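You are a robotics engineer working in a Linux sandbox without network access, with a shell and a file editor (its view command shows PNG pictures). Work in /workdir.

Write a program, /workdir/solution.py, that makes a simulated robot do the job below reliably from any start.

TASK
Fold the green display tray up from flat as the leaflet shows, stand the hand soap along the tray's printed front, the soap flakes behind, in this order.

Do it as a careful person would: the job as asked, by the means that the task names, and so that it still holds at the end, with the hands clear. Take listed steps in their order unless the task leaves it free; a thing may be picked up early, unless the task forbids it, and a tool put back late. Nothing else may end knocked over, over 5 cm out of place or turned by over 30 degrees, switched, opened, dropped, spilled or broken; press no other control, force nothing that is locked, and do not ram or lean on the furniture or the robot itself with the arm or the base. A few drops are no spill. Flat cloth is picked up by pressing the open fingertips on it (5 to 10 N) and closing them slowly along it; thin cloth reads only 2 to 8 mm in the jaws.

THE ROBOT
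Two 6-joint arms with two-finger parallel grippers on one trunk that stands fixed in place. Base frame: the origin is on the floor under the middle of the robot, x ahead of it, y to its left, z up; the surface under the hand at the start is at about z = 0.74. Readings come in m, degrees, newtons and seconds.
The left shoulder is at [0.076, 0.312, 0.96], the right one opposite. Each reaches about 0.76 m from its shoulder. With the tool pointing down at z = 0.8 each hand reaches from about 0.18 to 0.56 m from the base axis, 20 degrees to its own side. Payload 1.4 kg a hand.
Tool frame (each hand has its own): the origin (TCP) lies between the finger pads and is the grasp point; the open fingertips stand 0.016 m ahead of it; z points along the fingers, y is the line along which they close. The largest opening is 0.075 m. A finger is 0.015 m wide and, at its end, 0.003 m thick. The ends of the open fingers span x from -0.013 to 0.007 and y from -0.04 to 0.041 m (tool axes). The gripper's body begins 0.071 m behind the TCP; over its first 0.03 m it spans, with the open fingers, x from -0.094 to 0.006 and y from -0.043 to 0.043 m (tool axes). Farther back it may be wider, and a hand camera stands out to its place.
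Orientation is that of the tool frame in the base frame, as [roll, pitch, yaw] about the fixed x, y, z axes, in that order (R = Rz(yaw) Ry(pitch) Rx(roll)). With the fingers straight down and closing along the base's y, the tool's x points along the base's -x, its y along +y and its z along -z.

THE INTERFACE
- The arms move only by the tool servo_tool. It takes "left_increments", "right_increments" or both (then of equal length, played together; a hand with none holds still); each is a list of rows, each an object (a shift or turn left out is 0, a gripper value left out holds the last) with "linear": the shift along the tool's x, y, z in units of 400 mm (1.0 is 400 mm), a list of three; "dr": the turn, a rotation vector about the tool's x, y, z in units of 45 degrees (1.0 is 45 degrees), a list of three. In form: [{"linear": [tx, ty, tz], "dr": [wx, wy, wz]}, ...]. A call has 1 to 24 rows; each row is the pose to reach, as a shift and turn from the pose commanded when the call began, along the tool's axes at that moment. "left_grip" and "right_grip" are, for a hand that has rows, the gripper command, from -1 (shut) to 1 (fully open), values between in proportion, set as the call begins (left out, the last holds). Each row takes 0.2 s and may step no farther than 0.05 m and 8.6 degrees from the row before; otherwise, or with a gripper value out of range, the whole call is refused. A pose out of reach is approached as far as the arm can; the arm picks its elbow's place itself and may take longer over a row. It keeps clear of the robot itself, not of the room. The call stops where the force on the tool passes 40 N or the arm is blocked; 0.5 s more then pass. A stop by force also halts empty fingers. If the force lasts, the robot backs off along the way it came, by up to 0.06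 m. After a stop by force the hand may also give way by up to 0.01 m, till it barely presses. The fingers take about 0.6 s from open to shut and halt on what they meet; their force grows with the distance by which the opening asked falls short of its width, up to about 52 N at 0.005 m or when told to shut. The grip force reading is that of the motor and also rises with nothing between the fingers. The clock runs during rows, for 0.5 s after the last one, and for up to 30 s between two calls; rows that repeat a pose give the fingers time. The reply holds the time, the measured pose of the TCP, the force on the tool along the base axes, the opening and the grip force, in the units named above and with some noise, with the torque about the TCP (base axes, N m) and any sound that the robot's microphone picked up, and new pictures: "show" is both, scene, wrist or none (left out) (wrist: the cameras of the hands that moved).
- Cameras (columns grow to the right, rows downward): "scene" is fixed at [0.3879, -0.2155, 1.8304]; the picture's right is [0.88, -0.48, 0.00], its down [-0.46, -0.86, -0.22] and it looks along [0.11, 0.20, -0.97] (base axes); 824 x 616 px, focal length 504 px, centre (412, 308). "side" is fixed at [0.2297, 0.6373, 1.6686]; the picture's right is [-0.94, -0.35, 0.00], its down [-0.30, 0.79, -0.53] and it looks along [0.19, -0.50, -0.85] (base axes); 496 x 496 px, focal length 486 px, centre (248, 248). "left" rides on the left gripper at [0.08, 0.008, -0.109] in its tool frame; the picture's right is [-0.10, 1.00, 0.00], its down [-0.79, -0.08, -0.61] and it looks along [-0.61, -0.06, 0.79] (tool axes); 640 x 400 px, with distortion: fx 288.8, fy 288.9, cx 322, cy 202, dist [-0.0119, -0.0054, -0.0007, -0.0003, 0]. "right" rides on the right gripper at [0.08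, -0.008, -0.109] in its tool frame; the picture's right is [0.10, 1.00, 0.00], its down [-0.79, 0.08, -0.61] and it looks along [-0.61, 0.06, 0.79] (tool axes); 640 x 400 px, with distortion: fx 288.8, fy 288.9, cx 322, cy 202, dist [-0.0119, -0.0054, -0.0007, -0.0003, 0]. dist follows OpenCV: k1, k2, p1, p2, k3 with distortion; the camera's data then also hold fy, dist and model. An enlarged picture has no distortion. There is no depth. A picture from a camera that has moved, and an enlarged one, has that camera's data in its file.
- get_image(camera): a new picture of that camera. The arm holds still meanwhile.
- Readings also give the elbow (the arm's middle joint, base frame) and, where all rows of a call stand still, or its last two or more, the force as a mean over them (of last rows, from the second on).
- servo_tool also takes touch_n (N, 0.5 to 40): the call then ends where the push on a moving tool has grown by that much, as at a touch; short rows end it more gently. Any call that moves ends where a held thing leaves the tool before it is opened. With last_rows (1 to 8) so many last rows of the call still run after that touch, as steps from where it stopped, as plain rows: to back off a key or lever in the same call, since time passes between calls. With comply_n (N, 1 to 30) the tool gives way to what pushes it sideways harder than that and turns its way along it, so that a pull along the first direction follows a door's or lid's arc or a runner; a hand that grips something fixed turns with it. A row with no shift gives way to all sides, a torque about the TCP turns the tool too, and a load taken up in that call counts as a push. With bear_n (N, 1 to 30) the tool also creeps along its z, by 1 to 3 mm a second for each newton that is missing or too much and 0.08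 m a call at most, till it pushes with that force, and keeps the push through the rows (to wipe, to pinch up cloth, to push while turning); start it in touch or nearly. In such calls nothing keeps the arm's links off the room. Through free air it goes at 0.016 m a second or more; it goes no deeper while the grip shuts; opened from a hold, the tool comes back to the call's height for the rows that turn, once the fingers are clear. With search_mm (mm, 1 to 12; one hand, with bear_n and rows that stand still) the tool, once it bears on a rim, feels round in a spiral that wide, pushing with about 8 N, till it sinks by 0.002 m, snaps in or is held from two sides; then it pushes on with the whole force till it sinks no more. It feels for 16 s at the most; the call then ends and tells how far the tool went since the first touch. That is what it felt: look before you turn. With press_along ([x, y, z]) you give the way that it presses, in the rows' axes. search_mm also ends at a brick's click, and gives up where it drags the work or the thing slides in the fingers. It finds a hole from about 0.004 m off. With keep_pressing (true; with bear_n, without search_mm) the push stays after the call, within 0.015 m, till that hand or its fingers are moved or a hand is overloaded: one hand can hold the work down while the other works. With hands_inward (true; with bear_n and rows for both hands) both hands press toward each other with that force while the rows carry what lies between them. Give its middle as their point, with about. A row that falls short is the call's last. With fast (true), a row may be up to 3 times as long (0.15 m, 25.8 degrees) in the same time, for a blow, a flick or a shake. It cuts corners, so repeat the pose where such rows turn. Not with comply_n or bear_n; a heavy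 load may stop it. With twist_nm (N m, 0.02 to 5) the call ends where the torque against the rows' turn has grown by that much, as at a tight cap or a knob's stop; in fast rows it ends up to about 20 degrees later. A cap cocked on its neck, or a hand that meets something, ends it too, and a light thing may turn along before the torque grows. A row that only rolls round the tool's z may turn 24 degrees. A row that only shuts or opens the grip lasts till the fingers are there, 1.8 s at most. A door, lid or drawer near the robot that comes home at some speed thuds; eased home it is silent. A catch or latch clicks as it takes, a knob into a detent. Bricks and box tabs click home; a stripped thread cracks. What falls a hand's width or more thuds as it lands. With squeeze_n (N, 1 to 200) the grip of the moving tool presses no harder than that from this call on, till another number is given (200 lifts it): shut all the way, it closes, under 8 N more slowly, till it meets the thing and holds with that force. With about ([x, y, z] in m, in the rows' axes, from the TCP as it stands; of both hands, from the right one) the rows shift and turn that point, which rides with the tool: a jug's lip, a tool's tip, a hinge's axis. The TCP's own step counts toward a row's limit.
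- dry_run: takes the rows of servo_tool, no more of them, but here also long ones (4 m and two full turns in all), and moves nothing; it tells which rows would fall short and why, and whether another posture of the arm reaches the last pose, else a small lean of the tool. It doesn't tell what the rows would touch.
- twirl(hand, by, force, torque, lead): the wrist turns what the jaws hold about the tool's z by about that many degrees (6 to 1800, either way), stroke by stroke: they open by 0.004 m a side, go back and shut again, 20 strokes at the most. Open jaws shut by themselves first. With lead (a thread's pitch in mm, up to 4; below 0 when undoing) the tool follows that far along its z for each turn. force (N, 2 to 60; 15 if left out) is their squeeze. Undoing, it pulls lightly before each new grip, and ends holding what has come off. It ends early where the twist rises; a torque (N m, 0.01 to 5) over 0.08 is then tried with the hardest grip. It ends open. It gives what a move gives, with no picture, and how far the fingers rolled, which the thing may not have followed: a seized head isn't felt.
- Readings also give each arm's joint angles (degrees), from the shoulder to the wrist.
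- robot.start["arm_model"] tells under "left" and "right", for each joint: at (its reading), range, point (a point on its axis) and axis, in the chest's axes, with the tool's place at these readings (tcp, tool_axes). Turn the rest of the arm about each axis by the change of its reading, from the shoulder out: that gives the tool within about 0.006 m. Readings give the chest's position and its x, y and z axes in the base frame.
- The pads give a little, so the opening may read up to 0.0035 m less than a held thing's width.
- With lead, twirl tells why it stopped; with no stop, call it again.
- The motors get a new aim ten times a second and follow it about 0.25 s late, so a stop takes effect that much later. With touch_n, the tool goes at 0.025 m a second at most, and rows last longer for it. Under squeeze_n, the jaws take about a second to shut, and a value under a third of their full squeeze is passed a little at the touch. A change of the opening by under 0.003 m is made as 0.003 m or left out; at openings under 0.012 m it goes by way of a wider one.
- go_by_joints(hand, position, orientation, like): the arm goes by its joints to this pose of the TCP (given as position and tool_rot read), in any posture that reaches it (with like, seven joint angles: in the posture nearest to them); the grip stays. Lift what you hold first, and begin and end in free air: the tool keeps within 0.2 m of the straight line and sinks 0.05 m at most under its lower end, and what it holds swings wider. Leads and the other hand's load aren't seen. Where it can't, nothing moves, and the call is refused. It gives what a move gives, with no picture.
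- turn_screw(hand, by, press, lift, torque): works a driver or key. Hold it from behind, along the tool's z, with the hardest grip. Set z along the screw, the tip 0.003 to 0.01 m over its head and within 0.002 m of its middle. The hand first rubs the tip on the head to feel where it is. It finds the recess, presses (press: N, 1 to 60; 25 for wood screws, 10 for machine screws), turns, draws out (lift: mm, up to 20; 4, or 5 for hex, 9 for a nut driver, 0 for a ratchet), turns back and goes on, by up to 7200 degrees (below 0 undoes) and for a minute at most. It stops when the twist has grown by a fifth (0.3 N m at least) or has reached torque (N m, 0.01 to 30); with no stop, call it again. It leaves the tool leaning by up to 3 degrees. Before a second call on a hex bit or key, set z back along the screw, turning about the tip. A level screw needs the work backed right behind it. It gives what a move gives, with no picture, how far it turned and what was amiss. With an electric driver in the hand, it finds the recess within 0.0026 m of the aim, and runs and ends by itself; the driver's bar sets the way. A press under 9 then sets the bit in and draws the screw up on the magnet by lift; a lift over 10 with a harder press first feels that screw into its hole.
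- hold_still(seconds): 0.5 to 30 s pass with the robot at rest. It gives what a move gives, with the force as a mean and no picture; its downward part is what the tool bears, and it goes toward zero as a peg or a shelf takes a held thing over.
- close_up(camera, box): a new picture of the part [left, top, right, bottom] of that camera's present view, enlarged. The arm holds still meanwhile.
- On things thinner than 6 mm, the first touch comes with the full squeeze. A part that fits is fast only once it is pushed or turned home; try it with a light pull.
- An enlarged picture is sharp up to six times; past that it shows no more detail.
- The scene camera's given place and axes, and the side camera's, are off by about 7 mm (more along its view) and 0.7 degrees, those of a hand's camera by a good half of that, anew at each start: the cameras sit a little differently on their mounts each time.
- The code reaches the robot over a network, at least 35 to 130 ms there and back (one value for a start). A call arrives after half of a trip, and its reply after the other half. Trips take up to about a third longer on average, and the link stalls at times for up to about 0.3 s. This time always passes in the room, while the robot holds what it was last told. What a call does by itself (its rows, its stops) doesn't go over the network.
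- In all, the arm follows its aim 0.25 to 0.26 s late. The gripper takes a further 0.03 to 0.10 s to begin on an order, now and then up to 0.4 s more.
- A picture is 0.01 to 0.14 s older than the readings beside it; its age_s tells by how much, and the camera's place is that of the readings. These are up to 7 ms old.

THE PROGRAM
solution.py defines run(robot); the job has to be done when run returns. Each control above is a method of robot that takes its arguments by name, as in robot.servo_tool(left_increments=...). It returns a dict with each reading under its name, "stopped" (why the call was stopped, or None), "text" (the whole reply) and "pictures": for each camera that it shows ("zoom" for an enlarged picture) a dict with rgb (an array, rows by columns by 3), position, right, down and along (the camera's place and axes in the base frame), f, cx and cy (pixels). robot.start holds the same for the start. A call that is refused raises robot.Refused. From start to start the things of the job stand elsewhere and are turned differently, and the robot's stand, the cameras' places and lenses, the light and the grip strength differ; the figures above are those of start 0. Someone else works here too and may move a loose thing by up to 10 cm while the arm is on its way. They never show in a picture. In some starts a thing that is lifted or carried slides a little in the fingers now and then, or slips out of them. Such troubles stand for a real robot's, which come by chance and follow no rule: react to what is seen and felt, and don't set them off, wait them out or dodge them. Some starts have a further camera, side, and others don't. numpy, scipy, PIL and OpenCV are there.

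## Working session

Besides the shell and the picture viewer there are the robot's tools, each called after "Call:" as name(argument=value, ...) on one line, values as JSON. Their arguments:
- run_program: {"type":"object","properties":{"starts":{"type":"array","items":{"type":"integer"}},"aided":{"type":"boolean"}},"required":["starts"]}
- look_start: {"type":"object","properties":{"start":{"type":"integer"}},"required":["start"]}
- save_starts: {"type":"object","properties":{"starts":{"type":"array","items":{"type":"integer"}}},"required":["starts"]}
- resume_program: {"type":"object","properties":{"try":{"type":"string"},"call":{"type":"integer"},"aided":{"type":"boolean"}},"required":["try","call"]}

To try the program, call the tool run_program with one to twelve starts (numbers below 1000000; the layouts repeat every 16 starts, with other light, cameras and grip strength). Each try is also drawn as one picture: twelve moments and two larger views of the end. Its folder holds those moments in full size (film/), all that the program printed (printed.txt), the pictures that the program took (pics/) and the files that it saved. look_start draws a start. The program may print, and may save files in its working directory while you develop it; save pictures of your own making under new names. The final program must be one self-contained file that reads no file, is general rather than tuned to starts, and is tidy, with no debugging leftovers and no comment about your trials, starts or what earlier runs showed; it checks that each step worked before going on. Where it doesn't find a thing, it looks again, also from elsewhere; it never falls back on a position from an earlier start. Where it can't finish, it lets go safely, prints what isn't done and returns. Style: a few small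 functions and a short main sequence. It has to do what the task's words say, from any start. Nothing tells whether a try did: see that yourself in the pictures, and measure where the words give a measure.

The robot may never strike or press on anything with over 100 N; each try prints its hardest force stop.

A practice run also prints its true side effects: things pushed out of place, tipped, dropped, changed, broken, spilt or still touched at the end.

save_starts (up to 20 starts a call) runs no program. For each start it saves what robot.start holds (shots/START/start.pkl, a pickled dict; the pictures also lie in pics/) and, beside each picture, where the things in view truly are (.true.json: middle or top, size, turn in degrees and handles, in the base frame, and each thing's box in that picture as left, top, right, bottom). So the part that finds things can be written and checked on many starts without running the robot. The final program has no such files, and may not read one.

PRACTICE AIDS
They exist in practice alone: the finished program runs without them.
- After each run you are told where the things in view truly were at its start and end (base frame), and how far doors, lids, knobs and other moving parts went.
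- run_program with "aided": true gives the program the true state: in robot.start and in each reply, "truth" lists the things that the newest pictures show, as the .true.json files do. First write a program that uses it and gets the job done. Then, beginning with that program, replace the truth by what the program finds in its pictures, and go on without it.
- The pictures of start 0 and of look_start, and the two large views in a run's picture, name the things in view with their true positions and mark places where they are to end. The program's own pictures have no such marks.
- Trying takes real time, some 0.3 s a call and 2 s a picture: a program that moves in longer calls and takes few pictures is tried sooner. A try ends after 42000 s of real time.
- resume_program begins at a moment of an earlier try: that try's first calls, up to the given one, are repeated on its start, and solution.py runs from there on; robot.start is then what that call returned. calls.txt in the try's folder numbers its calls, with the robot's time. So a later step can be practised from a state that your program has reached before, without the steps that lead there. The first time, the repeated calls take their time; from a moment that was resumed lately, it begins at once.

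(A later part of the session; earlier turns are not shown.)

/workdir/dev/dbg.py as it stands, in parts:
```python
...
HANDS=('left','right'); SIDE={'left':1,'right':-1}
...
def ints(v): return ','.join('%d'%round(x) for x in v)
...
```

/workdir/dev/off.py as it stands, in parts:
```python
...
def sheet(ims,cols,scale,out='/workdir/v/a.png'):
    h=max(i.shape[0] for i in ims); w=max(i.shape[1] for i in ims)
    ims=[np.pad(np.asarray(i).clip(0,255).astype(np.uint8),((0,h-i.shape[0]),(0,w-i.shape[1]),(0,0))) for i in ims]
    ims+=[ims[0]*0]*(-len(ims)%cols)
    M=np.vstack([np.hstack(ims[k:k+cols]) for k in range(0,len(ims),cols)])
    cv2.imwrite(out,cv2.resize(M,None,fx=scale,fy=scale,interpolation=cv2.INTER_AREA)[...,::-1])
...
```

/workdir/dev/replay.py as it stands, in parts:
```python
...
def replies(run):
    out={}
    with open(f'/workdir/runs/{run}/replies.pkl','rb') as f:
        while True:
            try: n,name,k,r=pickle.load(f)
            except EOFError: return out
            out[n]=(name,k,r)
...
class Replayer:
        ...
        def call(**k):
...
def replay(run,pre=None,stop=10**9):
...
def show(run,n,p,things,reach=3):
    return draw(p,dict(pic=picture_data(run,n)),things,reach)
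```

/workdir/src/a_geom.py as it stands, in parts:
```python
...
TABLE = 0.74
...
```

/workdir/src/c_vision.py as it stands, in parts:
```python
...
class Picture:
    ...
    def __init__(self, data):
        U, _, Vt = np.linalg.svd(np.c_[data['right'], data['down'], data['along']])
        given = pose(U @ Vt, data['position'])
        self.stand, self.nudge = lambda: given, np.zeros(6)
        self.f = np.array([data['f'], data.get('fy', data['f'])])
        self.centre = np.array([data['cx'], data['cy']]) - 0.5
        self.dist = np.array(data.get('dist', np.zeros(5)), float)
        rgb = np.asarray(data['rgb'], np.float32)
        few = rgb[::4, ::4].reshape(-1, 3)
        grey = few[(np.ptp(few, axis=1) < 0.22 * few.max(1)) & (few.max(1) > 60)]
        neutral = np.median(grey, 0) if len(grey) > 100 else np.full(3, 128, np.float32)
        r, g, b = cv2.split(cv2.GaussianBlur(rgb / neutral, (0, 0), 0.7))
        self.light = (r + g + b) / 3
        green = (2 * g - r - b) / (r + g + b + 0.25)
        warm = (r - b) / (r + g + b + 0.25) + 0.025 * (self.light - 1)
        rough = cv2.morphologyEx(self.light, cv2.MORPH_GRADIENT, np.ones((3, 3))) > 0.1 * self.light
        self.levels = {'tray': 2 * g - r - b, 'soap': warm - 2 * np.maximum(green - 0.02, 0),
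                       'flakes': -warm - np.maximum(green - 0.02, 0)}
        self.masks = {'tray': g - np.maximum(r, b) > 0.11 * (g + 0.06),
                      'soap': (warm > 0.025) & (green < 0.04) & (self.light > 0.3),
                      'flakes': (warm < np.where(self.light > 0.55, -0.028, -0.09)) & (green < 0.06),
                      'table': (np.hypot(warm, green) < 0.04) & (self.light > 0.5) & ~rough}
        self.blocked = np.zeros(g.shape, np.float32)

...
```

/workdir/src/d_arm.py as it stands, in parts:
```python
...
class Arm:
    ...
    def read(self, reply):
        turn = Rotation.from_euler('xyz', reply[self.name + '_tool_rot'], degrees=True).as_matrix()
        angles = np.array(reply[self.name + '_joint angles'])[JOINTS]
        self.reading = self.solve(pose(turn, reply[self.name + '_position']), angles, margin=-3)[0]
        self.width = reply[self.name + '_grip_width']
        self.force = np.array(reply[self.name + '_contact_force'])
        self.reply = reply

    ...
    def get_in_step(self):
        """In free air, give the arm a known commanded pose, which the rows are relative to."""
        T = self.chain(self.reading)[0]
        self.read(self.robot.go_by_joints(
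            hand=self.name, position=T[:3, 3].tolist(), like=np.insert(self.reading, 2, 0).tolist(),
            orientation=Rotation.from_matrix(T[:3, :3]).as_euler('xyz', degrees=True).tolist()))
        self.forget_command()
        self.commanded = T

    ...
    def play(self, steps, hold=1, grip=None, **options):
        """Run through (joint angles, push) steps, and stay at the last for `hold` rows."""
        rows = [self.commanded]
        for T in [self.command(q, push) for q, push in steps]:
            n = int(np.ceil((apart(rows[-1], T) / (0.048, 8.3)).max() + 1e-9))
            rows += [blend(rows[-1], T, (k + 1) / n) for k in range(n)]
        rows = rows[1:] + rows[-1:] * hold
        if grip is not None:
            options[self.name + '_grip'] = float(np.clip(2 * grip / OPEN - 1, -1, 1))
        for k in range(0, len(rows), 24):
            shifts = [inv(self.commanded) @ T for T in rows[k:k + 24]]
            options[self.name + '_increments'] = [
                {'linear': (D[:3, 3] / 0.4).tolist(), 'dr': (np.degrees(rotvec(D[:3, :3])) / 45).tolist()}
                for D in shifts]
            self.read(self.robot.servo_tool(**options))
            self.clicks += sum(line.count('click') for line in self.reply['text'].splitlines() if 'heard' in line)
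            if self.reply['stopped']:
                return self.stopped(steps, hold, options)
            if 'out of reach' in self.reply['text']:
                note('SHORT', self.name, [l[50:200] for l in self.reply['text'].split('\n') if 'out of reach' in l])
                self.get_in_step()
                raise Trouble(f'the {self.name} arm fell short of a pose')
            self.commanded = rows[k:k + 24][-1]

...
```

```bash
cd /workdir && cat runs/062_start9/printed.txt | cut -c1-170 | head -95
```

```text
calibrated 0.98 [-0.3  0.9 -0.4 -0.5 -2.1  0.2] [-0.1  0.3  0.3  0.3  2.6  1. ]
  box soap [0.5458 0.2895] 0.83 False
  box soap [0.4399 0.3685] 0.77 False
  box soap [0.3055 0.445 ] 0.78 False
  box soap [0.5459 0.2885] 0.84 False
  box soap [0.4398 0.3685] 0.78 False
  box soap [0.3054 0.445 ] 0.79 False
  box flakes [ 0.5259 -0.1742] 0.88 False
  box flakes [ 0.4199 -0.2752] 0.80 False
  box flakes [ 0.5262 -0.1742] 0.86 False
  box flakes [ 0.4203 -0.2762] 0.84 False
edge 0.195 s[0.55 0.29] s[0.44 0.37] s[0.31 0.44] f[ 0.53 -0.17] f[ 0.42 -0.28]
[37] 103s 0.365,0.030,6 err 2,-5,-0.8
== raise the near wall
  aside soap [0.3054 0.445 ] [0.305 0.52 ]
  pk 47 l 1.00 tip 0,-2,1 s -3,2,0,0,0,-5
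  grip 90 0 0 0.0518
  pk 54 l 0.98 tip 0,0,0 s -1,0,2,0,0,0
  aside flakes [ 0.4203 -0.2762] [ 0.42  -0.535]
  pk 61 r 0.76 tip 1,-1,2 f 1,-3,0,0,0,0
  grip 90 0 0 0.055
  pk 70 r 0.86 tip 0,0,0 f -2,1,2,0,1,-1
  aside soap [0.4398 0.3685] [0.44 0.52]
  pk 76 l 1.00 tip -2,0,2 s -4,3,0,0,0,2
  grip -90 0 0 0.0518
  pk 84 l 1.00 tip 0,0,0 s -1,0,3,0,1,0
  aside flakes [ 0.5262 -0.1742] [ 0.265 -0.53 ]
  pk 91 r 1.00 tip 2,1,2 f 2,-2,0,0,0,1
  grip 90 15 0 0.055
  pk 99 r 0.98 tip 0,0,0 f -1,1,2,0,0,0
  aside soap [0.5459 0.2885] [0.375 0.62 ]
  pk 106 l 0.99 tip 1,0,3 s 0,2,0,0,0,-2
  grip 90 15 0 0.0518
  pk 112 l 0.73 tip 0,0,0 s 0,0,4,0,0,0
  pk 119 l 0.98 tip 1,0,1 T 0,-1,0
[124] 285s 0.370,0.005,6 err 1,-5,-0.7
== raise the near wall
  pk 135 l 0.99 tip 1,1,1 T 0,-1,0
[142] 335s 0.369,0.005,6 err 2,-4,-0.5 W-10/0
== raise the near wall
  pk 152 l 0.99 tip 1,1,0 T 0,-1,0
[159] 387s 0.375,0.004,6 err 1,-5,-0.1 W-20/10
== raise the near wall
  pk 169 l 0.99 tip 1,1,0 T 0,0,0
[176] 438s 0.381,0.003,6 err 2,-5,-0.3 W-32/20
== raise the near wall
  pk 186 l 0.99 tip 1,1,0 T -1,-1,0
[199] 522s 0.369,0.001,30 err 2,-4,-0.1 W-81/82
== raise the far wall
  pk 209 l 0.98 tip 0,0,1 T -1,-1,0
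[216] 566s 0.370,0.002,30 err 2,-4,-0.1 W+8/0 W-81/82
== raise the far wall
  pk 226 l 0.98 tip 0,0,1 T -1,-1,0
[233] 607s 0.365,-0.003,31 err 2,-4,-0.4 W+15/8 W-80/81
== raise the far wall
  pk 243 l 0.97 tip 0,0,1 T -2,-1,0
[251] 655s 0.361,-0.007,31 err 2,-4,0.0 W+27/16 W-80/81
== raise the far wall
  pk 261 l 0.97 tip 0,0,1 T -2,-1,0
  tracked [0.85 0.84 0.83]
[274] 739s 0.376,0.003,30 err 1,-5,-0.0 W+84/83 W-81/81
== find the printed front
  pk 282 l 0.97 tip 1,0,0 T 0,0,0
  pk 285 r 0.99 tip 0,-1,-1 T 0,0,0
  print {1: array([0.], dtype=float32), -1: array([0.263], dtype=float32)}
[285] 756s 0.377,0.003,30 err 2,-5,-0.2 W+83/83 W-81/81
== fold the left ears in
  pk 295 l 0.98 tip 1,1,0 T -1,0,0
[304] 790s 0.384,0.000,1 err 2,-5,-0.3 W+82/83 W-82/81
== fold the left ears in
  pk 315 r 0.85 tip 1,0,1 T 1,-1,0
  pk 320 l 0.64 tip -2,-3,2 T 8,-5,2
  ear 0.008
  pk 328 l 0.83 tip 3,-1,2 T -3,4,-2
  ear 0.0093
[334] 879s 0.384,-0.002,1 err 2,-7,-0.2 W+82/82 W-82/82 E++88/88 E-+87/87
== fold the right ears in
  pk 345 l 0.60 tip 0,0,0 T 0,0,0
Trouble: the tray is not where it was
[349] 909s 0.384,-0.001,1 err 2,-6,-0.1 W+82/82 W-82/82 E++88/88 E-+87/87
== fold the right ears in
  pk 361 l 0.60 tip 0,0,0 T 0,0,0
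Trouble: the tray is not where it was
[365] 938s 0.384,-0.000,1 err 2,-5,-0.2 W+82/82 W-82/82 E++88/88 E-+87/87
== fold the right ears in
  pk 377 l 0.59 tip 0,0,0 T 0,0,0
Trouble: the tray is not where it was
[381] 966s 0.384,-0.000,1 err 2,-5,-0.1 W+82/82 W-82/82 E++88/88 E-+87/87
== fold the right ears in
  pk 393 l 0.62 tip 0,0,2 T 1,-4,1
  pk 398 r 0.72 tip -2,2,1 T 5,2,-3
  ear 0.0083
  pk 406 r 0.82 tip 1,0,1 T -4,-1,1
STOP stopped in row 6 (left hand): the force on the tool passed its limit at 40 N (the readings are from after the 
Trouble: stopped in row 6 (left hand): the force on the tool passed its limit at 40 N (the readings are from after the stop); the commanded pose is now the measured one
```

View /workdir/runs/062_start9/film.png

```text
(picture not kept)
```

```bash
cd /workdir && cat > dev/pk.py <<'EOF'
# python3 dev/pk.py run pre call,call...   -> draws the peeks at these calls after the fit
exec(open('/workdir/dev/replay.py').read())
run_,pre,calls=sys.argv[1],int(sys.argv[2]),eval('['+sys.argv[3]+']'); IMS=[]
_fit2=fit
def fit(sightings,unknowns,reaches):
    s=_fit2(sightings,unknowns,reaches)
    n=WORLD.robot.n
    if n in calls and len({id(p.levels) for p,t in sightings})==1:
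        p=sightings[0][0]; IMS.append(show(run_,n,p,[t for _,t in sightings],5))
    return s
replay(run_,pre,max(calls)); sheet(IMS,2,1.0 if len(IMS)>1 else 2)
EOF
python3 dev/pk.py 062_start9 304 315,320,328,345 | tail -8; ls runs/062_start9/film
```

```text
  ear 0.008
  pk 328 l 0.83 tip 3,-1,2 T -3,4,-2
  ear 0.0093
[334] 2s 0.384,-0.002,1 err 2,-7,-0.2 W+82/82 W-82/82 E++88/88 E-+87/87
== fold the right ears in
  pk 345 l 0.60 tip 0,0,0 T 0,0,0
Trouble: the tray is not where it was
stop 346
00_0s.png
01_56s.png
02_149s.png
03_242s.png
04_358s.png
05_490s.png
06_686s.png
07_812s.png
08_967s.png
09_1119s.png
10_1305s.png
11_1484s.png
```

View /workdir/v/a.png

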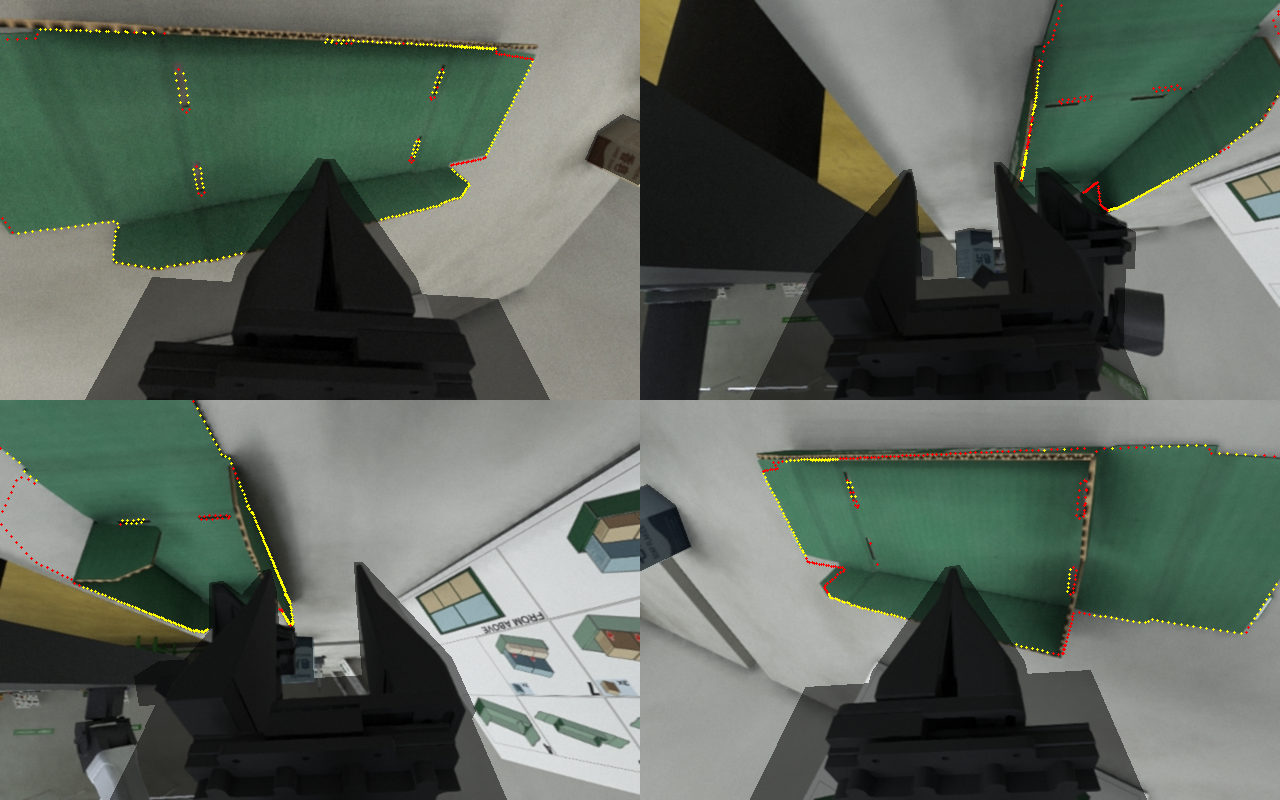

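```bash
cd /workdir && cat > dev/rp.py <<'EOF'
# python3 dev/rp.py run a b  -> the replies
exec(open('/workdir/dev/replay.py').read())
R=replies(sys.argv[1])
for n in range(int(sys.argv[2]),int(sys.argv[3])+1):
    if n not in R: continue
    name,k,r=R[n]
    if isinstance(r,str): print(n,name,'REFUSED',r[:200]); continue
    hs=[h for h in HANDS if h+'_increments' in k] or ['-']
    o=' '.join('%s=%s'%(a.split('_')[-1] if 'grip' in a else a,round(b,2) if isinstance(b,float) else b) for a,b in k.items() if 'incr' not in a and a not in('position','like','orientation'))
    print(n,'%.0f'%r['time_s'],name[:5],hs[0][0],len(k.get(hs[0]+'_increments',[])),o,'|',*['%s %s F %s w %.1f'%(h[0].upper(),ints((np.array(r[h+'_position'])-TABLE*Z)*1000),ints(r[h+'_contact_force']),r[h+'_grip_width']*1000) for h in HANDS],(r['stopped'] or '')[:70],*[l[:80] for l in r['text'].splitlines() if 'heard' in l])
EOF
python3 dev/rp.py 062_start9 311 333; echo; python3 dev/rp.py 062_start9 392 413; echo;  python3 dev/rp.py 062_start9 548 557;python3 dev/rp.py 062_start9 569 576; python3 dev/rp.py 062_start9 591 597
```

```text
311 749 servo l 24  | L 281,501,241 F -4,-3,-3 w 74.9 R 344,-226,251 F 5,-1,2 w 74.9 
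312 753 servo l 17  | L 138,605,238 F -1,-6,-3 w 74.9 R 344,-226,251 F 4,0,2 w 74.9 
313 759 servo r 24 grip=-1.0 | L 138,605,238 F -1,-6,-3 w 74.9 R 361,-46,109 F 1,0,2 w 0.0 
314 760 servo r 1 grip=-1.0 | L 138,605,238 F -2,-8,-3 w 74.9 R 365,-44,109 F 0,0,2 w 0.0 

392 932 servo l 1 grip=-1.0 | L 362,55,104 F 1,2,2 w 0.0 R 147,-606,238 F -1,7,-3 w 74.9 

548 1270 servo l 24 grip=1.0 | L 368,189,94 F 0,0,3 w 74.9 R 149,-606,236 F -1,6,-3 w 74.6 
549 1271 servo l 1 grip=1.0 | L 372,188,93 F 0,1,2 w 74.9 R 149,-606,236 F -1,6,-2 w 74.6 Traceback (most recent call last):
  File "/workdir/dev/rp.py", line 10, in <module>
    print(n,'%.0f'%r['time_s'],name[:5],hs[0][0],len(k.get(hs[0]+'_increments',[])),o,'|',*['%s %s F %s w %.1f'%(h[0].upper(),ints((np.array(r[h+'_position'])-TABLE*Z)*1000),ints(r[h+'_contact_force']),r[h+'_grip_width']*1000) for h in HANDS],(r['stopped'] or '')[:70],*[l[:80] for l in r['text'].splitlines() if 'heard' in l])
                   ~^^^^^^^^^^
KeyError: 'time_s'
Traceback (most recent call last):
  File "/workdir/dev/rp.py", line 10, in <module>
    print(n,'%.0f'%r['time_s'],name[:5],hs[0][0],len(k.get(hs[0]+'_increments',[])),o,'|',*['%s %s F %s w %.1f'%(h[0].upper(),ints((np.array(r[h+'_position'])-TABLE*Z)*1000),ints(r[h+'_contact_force']),r[h+'_grip_width']*1000) for h in HANDS],(r['stopped'] or '')[:70],*[l[:80] for l in r['text'].splitlines() if 'heard' in l])
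                   ~^^^^^^^^^^
KeyError: 'time_s'
Traceback (most recent call last):
  File "/workdir/dev/rp.py", line 10, in <module>
    print(n,'%.0f'%r['time_s'],name[:5],hs[0][0],len(k.get(hs[0]+'_increments',[])),o,'|',*['%s %s F %s w %.1f'%(h[0].upper(),ints((np.array(r[h+'_position'])-TABLE*Z)*1000),ints(r[h+'_contact_force']),r[h+'_grip_width']*1000) for h in HANDS],(r['stopped'] or '')[:70],*[l[:80] for l in r['text'].splitlines() if 'heard' in l])
                   ~^^^^^^^^^^
KeyError: 'time_s'
Traceback (most recent call last):
  File "/workdir/dev/rp.py", line 10, in <module>
    print(n,'%.0f'%r['time_s'],name[:5],hs[0][0],len(k.get(hs[0]+'_increments',[])),o,'|',*['%s %s F %s w %.1f'%(h[0].upper(),ints((np.array(r[h+'_position'])-TABLE*Z)*1000),ints(r[h+'_contact_force']),r[h+'_grip_width']*1000) for h in HANDS],(r['stopped'] or '')[:70],*[l[:80] for l in r['text'].splitlines() if 'heard' in l])
                   ~^^^^^^^^^^
KeyError: 'time_s'
Traceback (most recent call last):
  File "/workdir/dev/rp.py", line 10, in <module>
    print(n,'%.0f'%r['time_s'],name[:5],hs[0][0],len(k.get(hs[0]+'_increments',[])),o,'|',*['%s %s F %s w %.1f'%(h[0].upper(),ints((np.array(r[h+'_position'])-TABLE*Z)*1000),ints(r[h+'_contact_force']),r[h+'_grip_width']*1000) for h in HANDS],(r['stopped'] or '')[:70],*[l[:80] for l in r['text'].splitlines() if 'heard' in l])
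                   ~^^^^^^^^^^
KeyError: 'time_s'
```

View /workdir/runs/062_start9/film/08_967s.png

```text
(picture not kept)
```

```bash
cd /workdir && sed -i "s/^    hs=\[h for/    if 'time_s' not in r: print(n,name,k); continue\n    hs=[h for/" dev/rp.py; python3 dev/rp.py 062_start9 315 331; echo; python3 dev/rp.py 062_start9 393 412; echo;  python3 dev/rp.py 062_start9 551 557;python3 dev/rp.py 062_start9 570 579; python3 dev/rp.py 062_start9 592 600; python3 dev/rp.py 062_start9 612 649
```

```text
315 get_image {'camera': 'right'}
316 762 servo r 5  | L 138,605,238 F -2,-6,-2 w 74.9 R 365,-45,37 F 1,1,4 w 0.0 
317 764 servo r 7  | L 138,606,238 F -2,-5,-2 w 74.9 R 363,-48,18 F -4,0,23 w 0.0 
318 770 servo l 24 grip=0.2 | L 324,344,213 F 5,2,3 w 45.1 R 363,-48,18 F -4,0,22 w 0.0 
319 774 servo l 19 grip=0.2 | L 267,165,84 F 0,2,4 w 45.1 R 363,-48,18 F -3,0,22 w 0.0 
320 get_image {'camera': 'left'}
321 775 servo l 2  | L 270,159,73 F 0,1,2 w 45.1 R 363,-48,18 F -3,0,23 w 0.0 
322 776 servo l 1  | L 274,157,78 F 5,1,-1 w 45.1 R 363,-48,18 F -2,0,23 w 0.0 
323 780 servo l 19  | L 326,83,38 F -4,5,2 w 45.1 R 363,-48,18 F -3,0,23 w 0.0 
324 782 servo l 6 squeeze_n=25 grip=-1.0 | L 325,82,38 F -6,2,3 w 8.0 R 363,-48,18 F -3,0,23 w 0.0 
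325 783 servo l 4 squeeze_n=200 grip=0.81 | L 356,79,39 F -7,0,2 w 68.5 R 363,-48,18 F -4,-1,23 w 0.0 
326 785 servo l 4  | L 365,77,92 F 0,-1,-2 w 68.2 R 363,-48,18 F -4,0,22 w 0.0 
327 789 servo l 17 grip=0.2 | L 491,170,89 F 0,0,2 w 45.4 R 363,-48,18 F -2,0,22 w 0.0 
328 get_image {'camera': 'left'}
329 790 servo l 2  | L 495,166,80 F -8,0,0 w 45.4 R 363,-48,18 F -2,-1,22 w 0.0 
330 794 servo l 19  | L 450,92,38 F -8,4,2 w 45.4 R 363,-48,18 F -3,0,22 w 0.0 
331 796 servo l 6 squeeze_n=25 grip=-1.0 | L 445,92,32 F 5,0,0 w 9.3 R 363,-48,18 F -4,1,24 w 0.0 

393 get_image {'camera': 'left'}
394 934 servo l 5  | L 362,52,32 F 0,1,2 w 0.0 R 147,-606,238 F -2,6,-2 w 74.9 
395 936 servo l 7  | L 361,55,13 F -3,2,23 w 0.0 R 147,-607,238 F -1,7,-2 w 74.9 
396 941 servo r 24 grip=0.2 | L 361,55,13 F -3,3,23 w 0.0 R 334,-343,214 F 5,-3,2 w 45.1 
397 946 servo r 19 grip=0.2 | L 361,54,13 F -1,2,22 w 0.0 R 276,-159,92 F 0,0,3 w 45.1 
398 get_image {'camera': 'right'}
399 947 servo r 2  | L 361,54,13 F -2,2,22 w 0.0 R 276,-155,80 F 0,-2,2 w 45.1 
400 948 servo r 1  | L 361,54,13 F -2,2,23 w 0.0 R 277,-155,82 F 0,-1,-5 w 45.1 
401 952 servo r 19  | L 361,54,13 F -2,2,23 w 0.0 R 325,-79,44 F -3,-3,2 w 45.1 
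402 954 servo r 6 squeeze_n=25 grip=-1.0 | L 361,54,13 F -2,2,23 w 0.0 R 325,-78,45 F -5,-2,2 w 8.3 
403 955 servo r 4 squeeze_n=200 grip=0.81 | L 361,54,13 F -2,2,23 w 0.0 R 356,-76,45 F -7,0,2 w 68.2 
404 956 servo r 4  | L 361,55,13 F -1,2,22 w 0.0 R 364,-73,100 F -1,-1,-3 w 67.8 
405 960 servo r 17 grip=0.2 | L 361,55,13 F 0,3,22 w 0.0 R 500,-159,96 F 1,1,2 w 45.1 
406 get_image {'camera': 'right'}
407 962 servo r 2  | L 361,55,13 F -1,1,23 w 0.0 R 499,-153,88 F 1,0,3 w 45.1 
408 962 servo r 1  | L 361,55,13 F -1,2,22 w 0.0 R 497,-155,85 F -2,0,1 w 45.1 
409 967 servo r 19  | L 361,55,13 F -1,2,22 w 0.0 R 446,-81,42 F -7,-4,2 w 45.1 
410 969 servo r 6 squeeze_n=25 grip=-1.0 | L 364,51,17 F 0,0,1 w 0.0 R 446,-79,43 F 0,0,0 w 6.4 stopped in row 6 (left hand): the force on the tool passed its limit a
411 970 servo l 4  | L 363,54,13 F 3,-1,19 w 0.0 R 446,-79,43 F 0,0,-1 w 6.1 
412 972 servo l 4 squeeze_n=200 grip=-0.47 | L 365,45,19 F -2,1,7 w 19.5 R 446,-79,43 F 0,-1,1 w 6.1 

551 1273 servo l 5  | L 372,195,33 F -1,-1,2 w 74.9 R 149,-607,236 F -2,6,-3 w 74.6 
552 1275 servo l 7  | L 371,197,15 F -1,-1,19 w 74.9 R 149,-607,237 F -1,6,-3 w 74.6 
553 1276 servo l 4 squeeze_n=22 grip=0.73 | L 371,194,15 F -2,5,18 w 66.9 R 149,-607,237 F -1,6,-3 w 74.6 
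554 1280 servo l 17 squeeze_n=11 grip=0.07 | L 373,178,29 F -1,4,18 w 48.3 R 149,-607,237 F 0,5,-2 w 74.6 
555 1286 hold_ - 0 seconds=5 | L 373,176,27 F -2,2,16 w 41.0 R 149,-607,237 F -2,4,-2 w 74.6 
556 1288 servo l 6 squeeze_n=200 grip=1.0 | L 373,198,24 F 5,0,10 w 74.6 R 149,-607,237 F -1,5,-2 w 74.6 
557 1289 servo l 4  | L 378,196,37 F 2,-1,-2 w 74.9 R 149,-608,237 F 0,5,-3 w 74.6 
570 1321 servo l 5  | L 374,196,31 F 0,-1,2 w 74.9 R 148,-608,238 F -2,6,-3 w 74.6 
571 1322 servo l 1  | L 371,194,30 F -2,1,2 w 74.9 R 148,-608,238 F -2,6,-2 w 74.6 
572 1322 servo l 1  | L 372,194,30 F -4,1,1 w 74.9 R 148,-608,238 F -2,7,-3 w 74.6 
573 1323 servo l 1  | L 373,195,32 F -4,2,0 w 74.9 R 148,-608,238 F -2,6,-3 w 74.6 
574 1325 servo l 7  | L 373,196,15 F 1,1,18 w 74.9 R 148,-608,238 F -2,6,-2 w 74.6 
575 1326 servo l 4 squeeze_n=22 grip=0.73 | L 373,193,15 F -2,4,17 w 66.6 R 148,-608,238 F -2,6,-2 w 74.6 
576 1330 servo l 17 squeeze_n=11 grip=0.07 | L 376,175,27 F -2,2,13 w 41.9 R 148,-608,238 F -2,6,-2 w 74.6 
577 1336 hold_ - 0 seconds=5 | L 376,174,27 F -1,3,15 w 38.1 R 148,-608,238 F -1,5,-2 w 74.6 
578 1338 servo l 6 squeeze_n=200 grip=1.0 | L 369,199,24 F 4,0,9 w 74.6 R 148,-608,238 F -2,6,-2 w 74.6 
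579 1339 servo l 4  | L 378,194,38 F 2,-1,-3 w 74.9 R 148,-608,238 F 0,6,-2 w 74.6 
592 1371 servo l 5  | L 375,192,35 F -1,1,2 w 74.9 R 150,-607,237 F -1,7,-2 w 74.6 
593 1372 servo l 1  | L 376,190,34 F -1,0,2 w 74.9 R 150,-607,237 F -2,6,-3 w 74.6 
594 1373 servo l 1  | L 375,192,34 F 0,-1,3 w 74.9 R 150,-607,237 F -2,6,-2 w 74.6 
595 1375 servo l 7  | L 372,193,15 F 2,0,19 w 74.9 R 150,-607,237 F -2,6,-3 w 74.6 
596 1376 servo l 4 squeeze_n=22 grip=0.73 | L 371,190,15 F -2,4,18 w 66.6 R 150,-608,237 F -1,6,-2 w 74.6 
597 1380 servo l 17 squeeze_n=11 grip=0.07 | L 374,177,31 F -2,3,17 w 52.8 R 150,-608,237 F -2,5,-4 w 74.6 
598 1386 hold_ - 0 seconds=5 | L 374,177,31 F -1,3,17 w 51.8 R 150,-608,237 F -2,6,-2 w 74.6 
599 1388 servo l 6 squeeze_n=200 grip=1.0 | L 372,197,25 F 5,0,9 w 74.6 R 150,-608,237 F -1,4,-2 w 74.6 
600 1389 servo l 4  | L 376,192,38 F -2,-1,-4 w 74.9 R 150,-608,237 F 0,5,-2 w 74.6 
612 get_image {'camera': 'right'}
613 1423 servo r 5  | L 134,603,240 F -1,-6,-3 w 74.9 R 366,-14,38 F 0,1,2 w 0.0 
614 1425 servo r 7  | L 134,603,240 F -2,-5,-2 w 74.9 R 366,-17,18 F -1,-1,23 w 0.0 
615 1430 servo l 22 grip=-1.0 | L 373,244,60 F 1,0,2 w 0.0 R 366,-17,18 F -2,0,23 w 0.0 
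616 get_image {'camera': 'left'}
617 1432 servo l 3  | L 369,247,40 F 1,0,2 w 0.0 R 366,-17,18 F 0,0,24 w 0.0 
618 1432 servo l 1  | L 371,248,40 F -5,-3,2 w 0.0 R 366,-17,18 F -1,0,23 w 0.0 
619 1434 servo l 8  | L 375,228,18 F 4,4,-3 w 0.0 R 366,-17,18 F 0,-1,22 w 0.0 
620 1438 servo l 16  | L 407,122,81 F -1,1,4 w 0.0 R 366,-17,18 F -1,0,23 w 0.0 
621 1440 servo l 8  | L 400,105,49 F -3,1,18 w 0.0 R 366,-17,18 F 0,0,22 w 0.0 
622 1443 servo r 8  | L 399,105,42 F -3,0,16 w 0.0 R 366,-15,92 F -1,1,-4 w 0.0 
623 1445 servo r 11 grip=0.2 | L 399,105,42 F -2,0,17 w 0.0 R 348,99,95 F -4,-8,1 w 45.1 
624 1448 servo r 9  | L 399,105,42 F -2,0,16 w 0.0 R 343,88,23 F 1,1,3 w 45.1 
625 1449 servo l 3  | L 399,105,44 F 0,2,9 w 0.0 R 343,88,23 F -1,1,3 w 45.1 
626 1451 servo r 5 grip=-0.25 | L 399,105,44 F -1,2,9 w 0.0 R 345,98,21 F -3,-7,3 w 28.2 
627 1452 servo r 3 grip=-0.52 | L 399,105,44 F -1,0,9 w 0.0 R 344,100,21 F -3,-8,4 w 18.2 
628 1453 servo l 2  | L 399,105,42 F -4,0,16 w 0.0 R 344,100,21 F -3,-8,2 w 18.2 
629 1454 servo r 4 grip=-0.6 | L 399,105,42 F -3,0,17 w 0.0 R 345,102,22 F -2,-4,1 w 15.0 
630 1456 servo r 4 grip=-0.68 | L 399,105,42 F -3,1,17 w 0.0 R 345,103,22 F -3,-8,2 w 12.2 
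631 1457 servo r 4 grip=-1.0 | L 399,105,42 F -4,1,18 w 0.0 R 345,104,22 F -3,-9,3 w 2.2 
632 1459 servo l 6  | L 412,117,106 F 0,-1,-3 w 0.0 R 346,104,23 F -3,-9,3 w 2.2 
633 1460 servo r 3 grip=-0.2 | L 411,118,105 F -1,0,-2 w 0.0 R 346,100,23 F 3,8,-2 w 30.1 
634 1462 servo r 5  | L 411,118,105 F 0,-1,-2 w 0.0 R 349,104,93 F 0,1,-4 w 30.1 
635 1464 servo l 21 squeeze_n=200 grip=1.0 | L 395,130,200 F -2,0,1 w 74.9 R 349,104,92 F 0,0,0 w 30.1 stopped in row 8 (left hand): the arm was blocked (arm near the other 
636 1465 servo l 3 squeeze_n=200 grip=1.0 | L 395,129,201 F -2,-2,1 w 74.9 R 349,104,92 F 0,1,1 w 30.1 
637 1467 servo l 6  | L 398,126,200 F -4,-1,1 w 74.9 R 349,104,92 F 1,0,-1 w 30.1 
638 1468 servo r 3 squeeze_n=200 grip=0.34 | L 398,126,200 F -4,0,1 w 74.9 R 348,104,92 F 0,-1,0 w 50.2 
639 1470 servo r 6  | L 398,125,202 F -3,0,0 w 74.9 R 346,102,116 F 0,0,-4 w 50.2 
640 1472 servo l 22 squeeze_n=200 grip=1.0 | L 396,151,218 F 6,-3,0 w 74.9 R 332,110,118 F -4,1,-4 w 50.2 
641 1473 go_by - 0 hand=left | L 400,151,218 F 1,0,0 w 74.9 R 334,108,117 F -3,1,-3 w 50.2 
642 1474 servo l 3 squeeze_n=200 grip=1.0 | L 403,150,219 F 2,0,0 w 74.9 R 336,107,118 F 0,1,-4 w 50.2 
643 1476 servo l 6  | L 405,150,219 F -1,0,0 w 74.9 R 338,105,118 F 0,0,-3 w 50.2 
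644 1477 servo r 3 squeeze_n=200 grip=0.87 | L 405,150,219 F -1,-1,1 w 74.9 R 338,105,117 F -2,-2,-1 w 70.1 
645 1478 go_by - 0 hand=right | L 405,150,219 F -1,0,0 w 74.9 R 338,106,117 F 0,-1,0 w 70.1 
646 1479 servo l 3 squeeze_n=200 grip=1.0 | L 405,149,219 F -4,0,-1 w 74.9 R 337,106,117 F 0,0,0 w 70.1 
647 1481 servo l 6  | L 405,149,220 F 0,1,0 w 74.9 R 337,106,117 F 0,0,0 w 70.1 
648 1482 servo r 3 squeeze_n=200 grip=1.0 | L 405,149,220 F 0,0,0 w 74.9 R 337,106,117 F 0,-1,-1 w 74.9 
649 1484 servo r 6  | L 405,149,220 F 0,1,0 w 74.9 R 336,105,119 F -1,-2,-3 w 74.9 
```

```bash
cd /workdir && cat dev/x16.py; cat dev/x23.py; grep -n "def stroke" -A28 dev/f_fold_old.py; grep -l "x16\|def endstroke" -r dev/*.py; for r in 045 046 047 048 049 050; do echo == $r; head -c 900 runs/${r}_start9/printed.txt; done
```

```text
def run(robot):
    robot,arms,tray=restore(robot,'040_start9/clear')
    L,R=arms['left'],arms['right']
    a=R; c=a.side
    for k,s in enumerate((-1,1)):
        way=c*s; top=50
        def hinge(T): return T@pose(np.c_[s*X,s*Y,Z],(s*HALF_WIDTH,0.06*c,CARD))
        H=hinge(tray.T); th=tray.angles['wall',s]; l=th-90
        if k==0: trav(a,astride(H,way,0.02,0.12,-15))
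        grip_wall(a,H,way,th,l)
        H=hinge(on_table(0.372,0,-28))
        at=lambda lean: astride(H,way,-0.034*sind(lean),0.034*cosd(lean),lean)
        a.glide(at(l),push=-2*Z)
        a.glide(*map(at,np.linspace(l,top,9)),push=-9*Z,pace=(0.01,7),hold=1)
        robot.hold_still(seconds=15)
        a.glide(*map(at,np.linspace(top,-3,9)),push=-3*Z)
        if k==1: H=hinge(on_table(0.38,0,0)); a.glide(at(-3),push=-2*Z)
        let_go(a); cheat(robot,tray,'rest',('scene','side',a.name))
    checkpoint(robot,'upright',arms,tray)
    for a,b,e in ((L,R,1),(R,L,-1)):
        if e>0: b.glide(raised(b.target,0.04))
        hold_floor(b,tray,e,0.045 if e>0 else 0.045,height=0.12 if e>0 else 0.19)
        for s in (-1,1): fold_ear(a,tray,s,e)
        cheat(robot,tray,'ears',('scene','side',a.name))
        if e>0: home(a); unpin(b,0.07); home(b)
    home(a); unpin(b,0.02); cheat(robot,tray,'',('scene','side')); checkpoint(robot,'ears',arms,tray)
    hold_floor(b,tray,e,0.01,height=0)
    H=tray.T@pose(np.c_[e*Y,-e*X,Z],(-0.003,e*TOP_HINGE,CARD)); show=shower2(robot,a,tray,('scene','side',a.name))
    trav(a,astride(H,e,0.02,0.06),grip=OPEN)
    for top in (27,27): stroke(a,H,e,FLAP_END-TOP_HINGE,top,lambda t: t=='sq' or show(t)); show('rest')
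    checkpoint(robot,'stroked',arms,tray)
    fold_end(a,tray,e,show)
    home(a); unpin(b,0.07); home(b)
    cheat(robot,tray,'',('scene','side')); checkpoint(robot,'end',arms,tray)
def run(robot):
    robot,arms,tray=restore(robot,'051_start9/stroked')
    a,b,e=arms['right'],arms['left'],-1
    sa=shower2(robot,a,tray,('scene','side',a.name)); sb=shower2(robot,b,tray,('scene','side',b.name))
    def hinge(v): return tray.T@pose(np.c_[e*Y,-e*X,Z],(v,e*HALF_LENGTH,0))
    G=hinge(-0.02)
    def at(x,z,lean,push=(0,0),v=0.028): H=hinge(v); return astride(H,e,x/1000,z/1000,-lean),H[:3,:3]@(push[0],0,push[1])
    def bt(x,z,w,push=(0,0),lean=0): return astride(G,e,x/1000,z/1000,lean,w/2000,35),G[:3,:3]@(push[0],0,push[1])
    a.travel(a.solve(at(128,30,44,v=0)[0],a.q,80)[0],0.05,grip=0,squeeze_n=200); a.settle(within=0.002)
    a.glide(at(125,4,44,v=0),at(103,4,44,v=0),pace=(0.008,6))
    a.glide(at(96,25,44,v=0),at(76,52,46,v=0.01),at(41,71,54,v=0.02),at(3,76,65,(-2,0)),pace=(0.01,6))
    a.glide(at(-8,68,72,(-5,-2)),at(-13,62,72,(-5,-6)),at(-13,58,72,(-4,-16)),pace=(0.005,6),hold=2); sa('pressed')
    checkpoint(robot,'pressed',arms,tray)
    b.glide((b.target,0),(raised(b.target,0.07),0),bt(-25,95,45,lean=10),bt(10,80,45),pace=(0.015,6),grip=0.045); b.settle(within=0.002); sb('above')
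    b.glide(bt(10,40,45,(0,-2)),bt(8,22,45,(0,-3)),pace=(0.008,6)); sb('down')
    a.glide(push=H0(hinge(0),(-3,-10)))
    b.glide(bt(4,14,28,(0,-2)),grip=0.028,pace=(0.004,6),hold=2); sb('28')
    b.glide(bt(2,12,18,(0,-2)),grip=0.018,pace=(0.004,6),hold=2); sb('18')
    a.glide(push=H0(hinge(0),(-3,-16)))
    for w in (15,12,0):
        b.glide(bt(1.5,12,max(w,9),(0,-1)),grip=w/1000,hold=3); sb('%d'%w)
    a.glide(at(-13,62,72),at(0,90,60)); sa('free')
    b.glide(bt(10,14,30),grip=0.03,hold=2); b.glide(bt(10,80,30)); sb('free')
    home(a); home(b); cheat(robot,tray,'',('scene','side')); checkpoint(robot,'locked',arms,tray)
def H0(H,p): return H[:3,:3]@(p[0],0,p[1])
20:def stroke(arm, hinge, way, span, top, show=lambda tag: None):
21-    """Pin the card with one fingertip, catch the flap's edge with the other and rock the hand to bend the crease."""
22-    inset = OPEN - span - 0.007
23-
24-    def at(lean, width=OPEN, lift=0.0):
25-        return astride(hinge, way, -inset, lift, lean, -width / 2)
26-
27-    arm.settle(at(-2, lift=0.012), 0.002)
28-    arm.contact = np.array([0, -way * 0.018, TIP])
29-    arm.glide(at(-2), (at(-2), -17 * Z), pace=(0.004, 6))
30-    arm.glide(at(-2, span + inset - 0.003), hold=3, grip=span + inset - 0.003, squeeze_n=22); show('sq')
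31-    arm.glide(at(0, arm.width), at(4, arm.width), at(top, arm.width - 0.003), pace=(0.02, 2), grip=0.04, squeeze_n=11)
32-    arm.robot.hold_still(seconds=5); show('top')
33-    arm.glide(at(8), push=-14 * Z, pace=(0.02, 4), grip=OPEN, squeeze_n=200)
34-    arm.glide((at(-2), -3 * Z), (at(-2, lift=0.012), 0))
35-    arm.contact = TIP * Z
36-
37-
38-def let_go(arm, height=0.04):
39-    arm.glide(arm.T, push=0, grip=0.05, squeeze_n=200, hold=2)
40-    arm.glide(arm.target @ pose(p=-height * Z))
41-
42-
43-def most_lean(arm, at, limit):
44-    """The largest lean, up to a limit of either sign, for which the arm reaches at(lean) clear of the trunk."""
45-    q, best = arm.q, 0
46-    for lean in np.linspace(0, limit, 11):
47-        T = at(lean)
48-        q, miss = arm.solve(T, q, 60, margin=4)
== 045
  sq [  -6. -152.   -2.] [  -6. -219.   -4.] w 67.8 F[-2. -3. 19.]  [0.372, -0.002] -92.0 BW=68 FW=65 LBE=88 LFE=91 RBE=89 RFE=90
  top [  -7. -159.   -2.] [  -7. -209.   24.] w 56.0 F[-3. -3. 16.]  [0.372, -0.002] -92.0 BW=68 FW=65 LBE=88 LFE=91 RBE=92 RFE=90 RIW=18 RWT=15
  rest [  -1. -152.   18.] [  -1. -227.   16.] w 74.9 F[-0. -1. -3.]  [0.372, -0.002] -92.0 BW=68 FW=65 LBE=88 LFE=91 RBE=89 RFE=90 RIW=3
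  sq [  -6. -154.   -2.] [  -6. -219.   -4.] w 65.9 F[-2. -2. 20.]  [0.372, -0.002] -92.0 BW=68 FW=65 LBE=88 LFE=91 RBE=89 RFE=90 RIW=3
  top [  -7. -159.   -1.] [  -7. -208.   24.] w 55.0 F[-2. -2. 17.]  [0.372, -0.002] -92.0 BW=68 FW=65 LBE=88 LFE=91 RBE=92 RFE=90 RIW=25 RWT=14
  rest [  -5. -151.   17.] [  -5. -226.   14.] w 74.9 F[-1.  1. -2.]  [0.372, -0.002] -92.0 BW=68 FW=65 LBE=88 LFE=91 RBE=89 RFE=90 RIW=8
  sq [  -6. -152.   -2.] [  -6. -219.   -4.] w 66.6 F[-0. -2. 18.]  == 046
  120 [-27. -70.  30.] [ 24. -71.  33.] w 50.6 F[-12.  -2.   4.]  [0.374, -0.003] -91.0 BW=66 FW=135
  150 [-28. -69.  23.] [ 22. -71.  23.] w 50.2 F[-8. -1. 20.]  [0.374, -0.003] -91.0 BW=66 FW=145 LFE=-21 RFE=-21
  flat [-30. -69.  10.] [ 19. -71.   9.] w 49.6 F[ 3.  1. 26.]  [0.374, -0.003] -91.0 BW=66 FW=161 LFE=-76 RFE=-76
  free [-76. -66.  81.] [-26. -69.  82.] w 49.9 F[ 0. -0. -3.]  [0.374, -0.003] -91.0 BW=65 FW=88 LFE=-37 RFE=-37
  120 [-47. -83.  32.] [  4. -82.  26.] w 50.6 F[8. 1. 4.]  [0.359, -0.007] -100.0 BW=137 FW=87 LBE=-5 LFE=-37 RBE=-5 RFE=-37
  150 [-23. -84.  23.] [ 26. -76.  19.] w 49.9 F[ 4.  2. 20.]  [0.359, -0.007] -100.0 BW=145 FW=87 LBE=-22 LFE=-37 RBE=-22 RFE=-37
  flat [  9. -78.  -1.] [ 60. -71.   2.] w 51.5 F[-1. -0. 23.]  [0.359, -0.007] -100.0 BW=112 FW=87 LBE=-11 LFE=-37 RBE=-11 RFE=-37
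  free [ 51. -54.  81.] [101. -46.  81.] w 49.9 F[-0. -0. -3.]  [0.== 047
  125 out -38,-7 in -38,-7 phi 38.5 pitch 0.7 w 0.0 g 33.6 F[-10.  -0.   6.] [0.464, -0.048] -121.0 tilt 24 BW=64 FW=26 ROW=2
  150 out -40,-8 in -40,-8 phi 33.8 pitch -1.4 w 0.0 g 34.1 F[4. 6. 8.] [0.462, -0.05] -123.0 tilt 32 BW=62 FW=36
  flat out -40,-8 in -40,-8 phi 20.7 pitch -2.1 w 0.0 g 33.9 F[ 2.  6. 14.] [0.462, -0.05] -123.0 tilt 31 BW=62 FW=42
  back out 9,36 in 9,36 phi 44.2 pitch -0.1 w 0.0 g 34.5 F[ 8.  4. -3.] [0.443, -0.058] -136.0 BW=62 FW=50
rest [0.443, -0.058] -136.0 BW=62 FW=50
  125 out -34,-5 in -34,-5 phi 38.7 pitch -1.1 w 0.0 g 34.3 F[-1. -7.  6.] [0.412, 0.001] -149.0 tilt 38 BW=44 FW=50
  150 out -34,-6 in -34,-6 phi 34.4 pitch -1.0 w 0.0 g 33.9 F[8. 0. 8.] [0.413, -0.001] -149.0 tilt 42 BW=49 FW=51
  flat out -34,-6 in -34,-6 phi 22.6 pitch -1.2 w 0.0 g 34.2 F[ 3. -3. 13.] [0.411, 0.002] -149.0 tilt 36 BW=50 FW=51
  back out 5,31 in 5,31 phi 42.2 pitch -0.6 w== 048
r 0.03546790249602995
  roll out -38,20 in -40,18 phi 45.3 pitch 0.7 w 1.9 g 50.3 F[-4. -4. 13.] [0.382, -0.011] -119.0 BW=73 FW=136
  dwelt out -38,20 in -40,18 phi 45.3 pitch 0.7 w 1.9 g 50.3 F[-4. -4. 13.] [0.382, -0.011] -119.0 BW=73 FW=136 LFE=-2 RFE=-2
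  back out 13,35 in 11,35 phi -14.2 pitch 0.2 w 1.9 g 50.6 F[-1. -0.  7.] [0.369, -0.004] -118.0 BW=73 FW=76
rest [0.369, -0.004] -118.0 BW=73 FW=76
r 0.03561845702824739
  roll out -33,19 in -34,18 phi 46.6 pitch 0.6 w 1.9 g 50.1 F[-7. -5. 10.] [0.377, -0.008] -119.0 BW=73 FW=137 LFE=-3 RFE=-3
  loaded out -37,17 in -38,15 phi 46.8 pitch 0.4 w 2.2 g 49.7 F[-12.  -4.  16.] [0.377, -0.008] -119.0 BW=73 FW=138 LFE=-4 RFE=-4
  open out -37,14 in -50,2 phi 42.5 pitch 0.2 w 17.3 g 6.2 F[ 4.  4. 13.] [0.377, -0.008] -119.0 BW=73 FW=142 LFE=-10 RFE=-10
  148 out -39,13 in -54,3 phi 32.0 pitch 0.1 w 17.3 g 7.3 F[ 3.  5. 17.] [0.377, -0.008] == 049
  roll out -9,35 in -11,35 phi 0.7 pitch 0.7 w 1.9 g 49.9 F[-3. -4. 11.] [0.388, -0.013] -119.0 BW=73 FW=91
  back out -9,36 in -11,36 phi 1.0 pitch 0.6 w 1.9 g 49.4 F[-5. -4.  6.] [0.388, -0.013] -119.0 BW=73 FW=91
  open out 13,33 in -36,32 phi 0.8 pitch 1.5 w 49.6 g 0.0 F[ 1.  1. -2.] [0.388, -0.013] -119.0 BW=73 FW=73
rest [0.388, -0.013] -119.0 BW=73 FW=73
  roll out -4,36 in -6,35 phi 2.7 pitch 0.1 w 1.9 g 50.2 F[6. 6. 8.] [0.384, -0.012] -120.0 BW=92 FW=72
  back out -4,37 in -6,37 phi 2.8 pitch 0.1 w 1.9 g 50.2 F[6. 4. 3.] [0.384, -0.012] -120.0 BW=92 FW=72
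  open out 17,38 in -32,36 phi 2.7 pitch 0.1 w 49.6 g 0.1 F[ 2.  2. -3.] [0.384, -0.012] -120.0 BW=74 FW=72
rest [0.384, -0.012] -120.0 BW=74 FW=72
  roll out -22,34 in -24,33 phi 23.6 pitch 0.2 w 1.9 g 50.3 F[ 1.  5. 10.] [0.377, -0.011] -119.0 BW=113 FW=72
  back out -1,36 in -3,36 phi 3.5 pitch -0.2 w 1.9 g 50.1 F[-7. -4.  == 050
  roll out -41,24 in -42,22 phi 49.2 pitch 1.1 w 1.9 g 49.8 F[-3.  2. 16.] [0.373, -0.003] -117.0 BW=140 FW=72 LBE=-8 RBE=-8
rest t=254 [0.383, -0.009] -119.0 BW=83 FW=72
  roll out -42,22 in -43,20 phi 49.6 pitch 0.8 w 1.9 g 50.3 F[-1.  1. 14.] [0.375, -0.006] -118.0 BW=141 FW=72 LBE=-9 RBE=-9
rest t=305 [0.379, -0.006] -119.0 BW=84 FW=72
  roll out -18,18 in -19,17 phi 49.2 pitch 2.3 w 1.9 g 50.6 F[-9. -3. 12.] [0.37, -0.005] -121.0 BW=82 FW=140 LFE=-6 RFE=-6
rest t=342 [0.365, -0.007] -120.0 BW=81 FW=82
  roll out -32,17 in -33,15 phi 49.0 pitch 2.2 w 2.2 g 50.5 F[-7. -2. 11.] [0.375, -0.002] -121.0 BW=81 FW=139 LFE=-5 RFE=-5
rest t=379 [0.367, -0.006] -119.0 BW=81 FW=83
```

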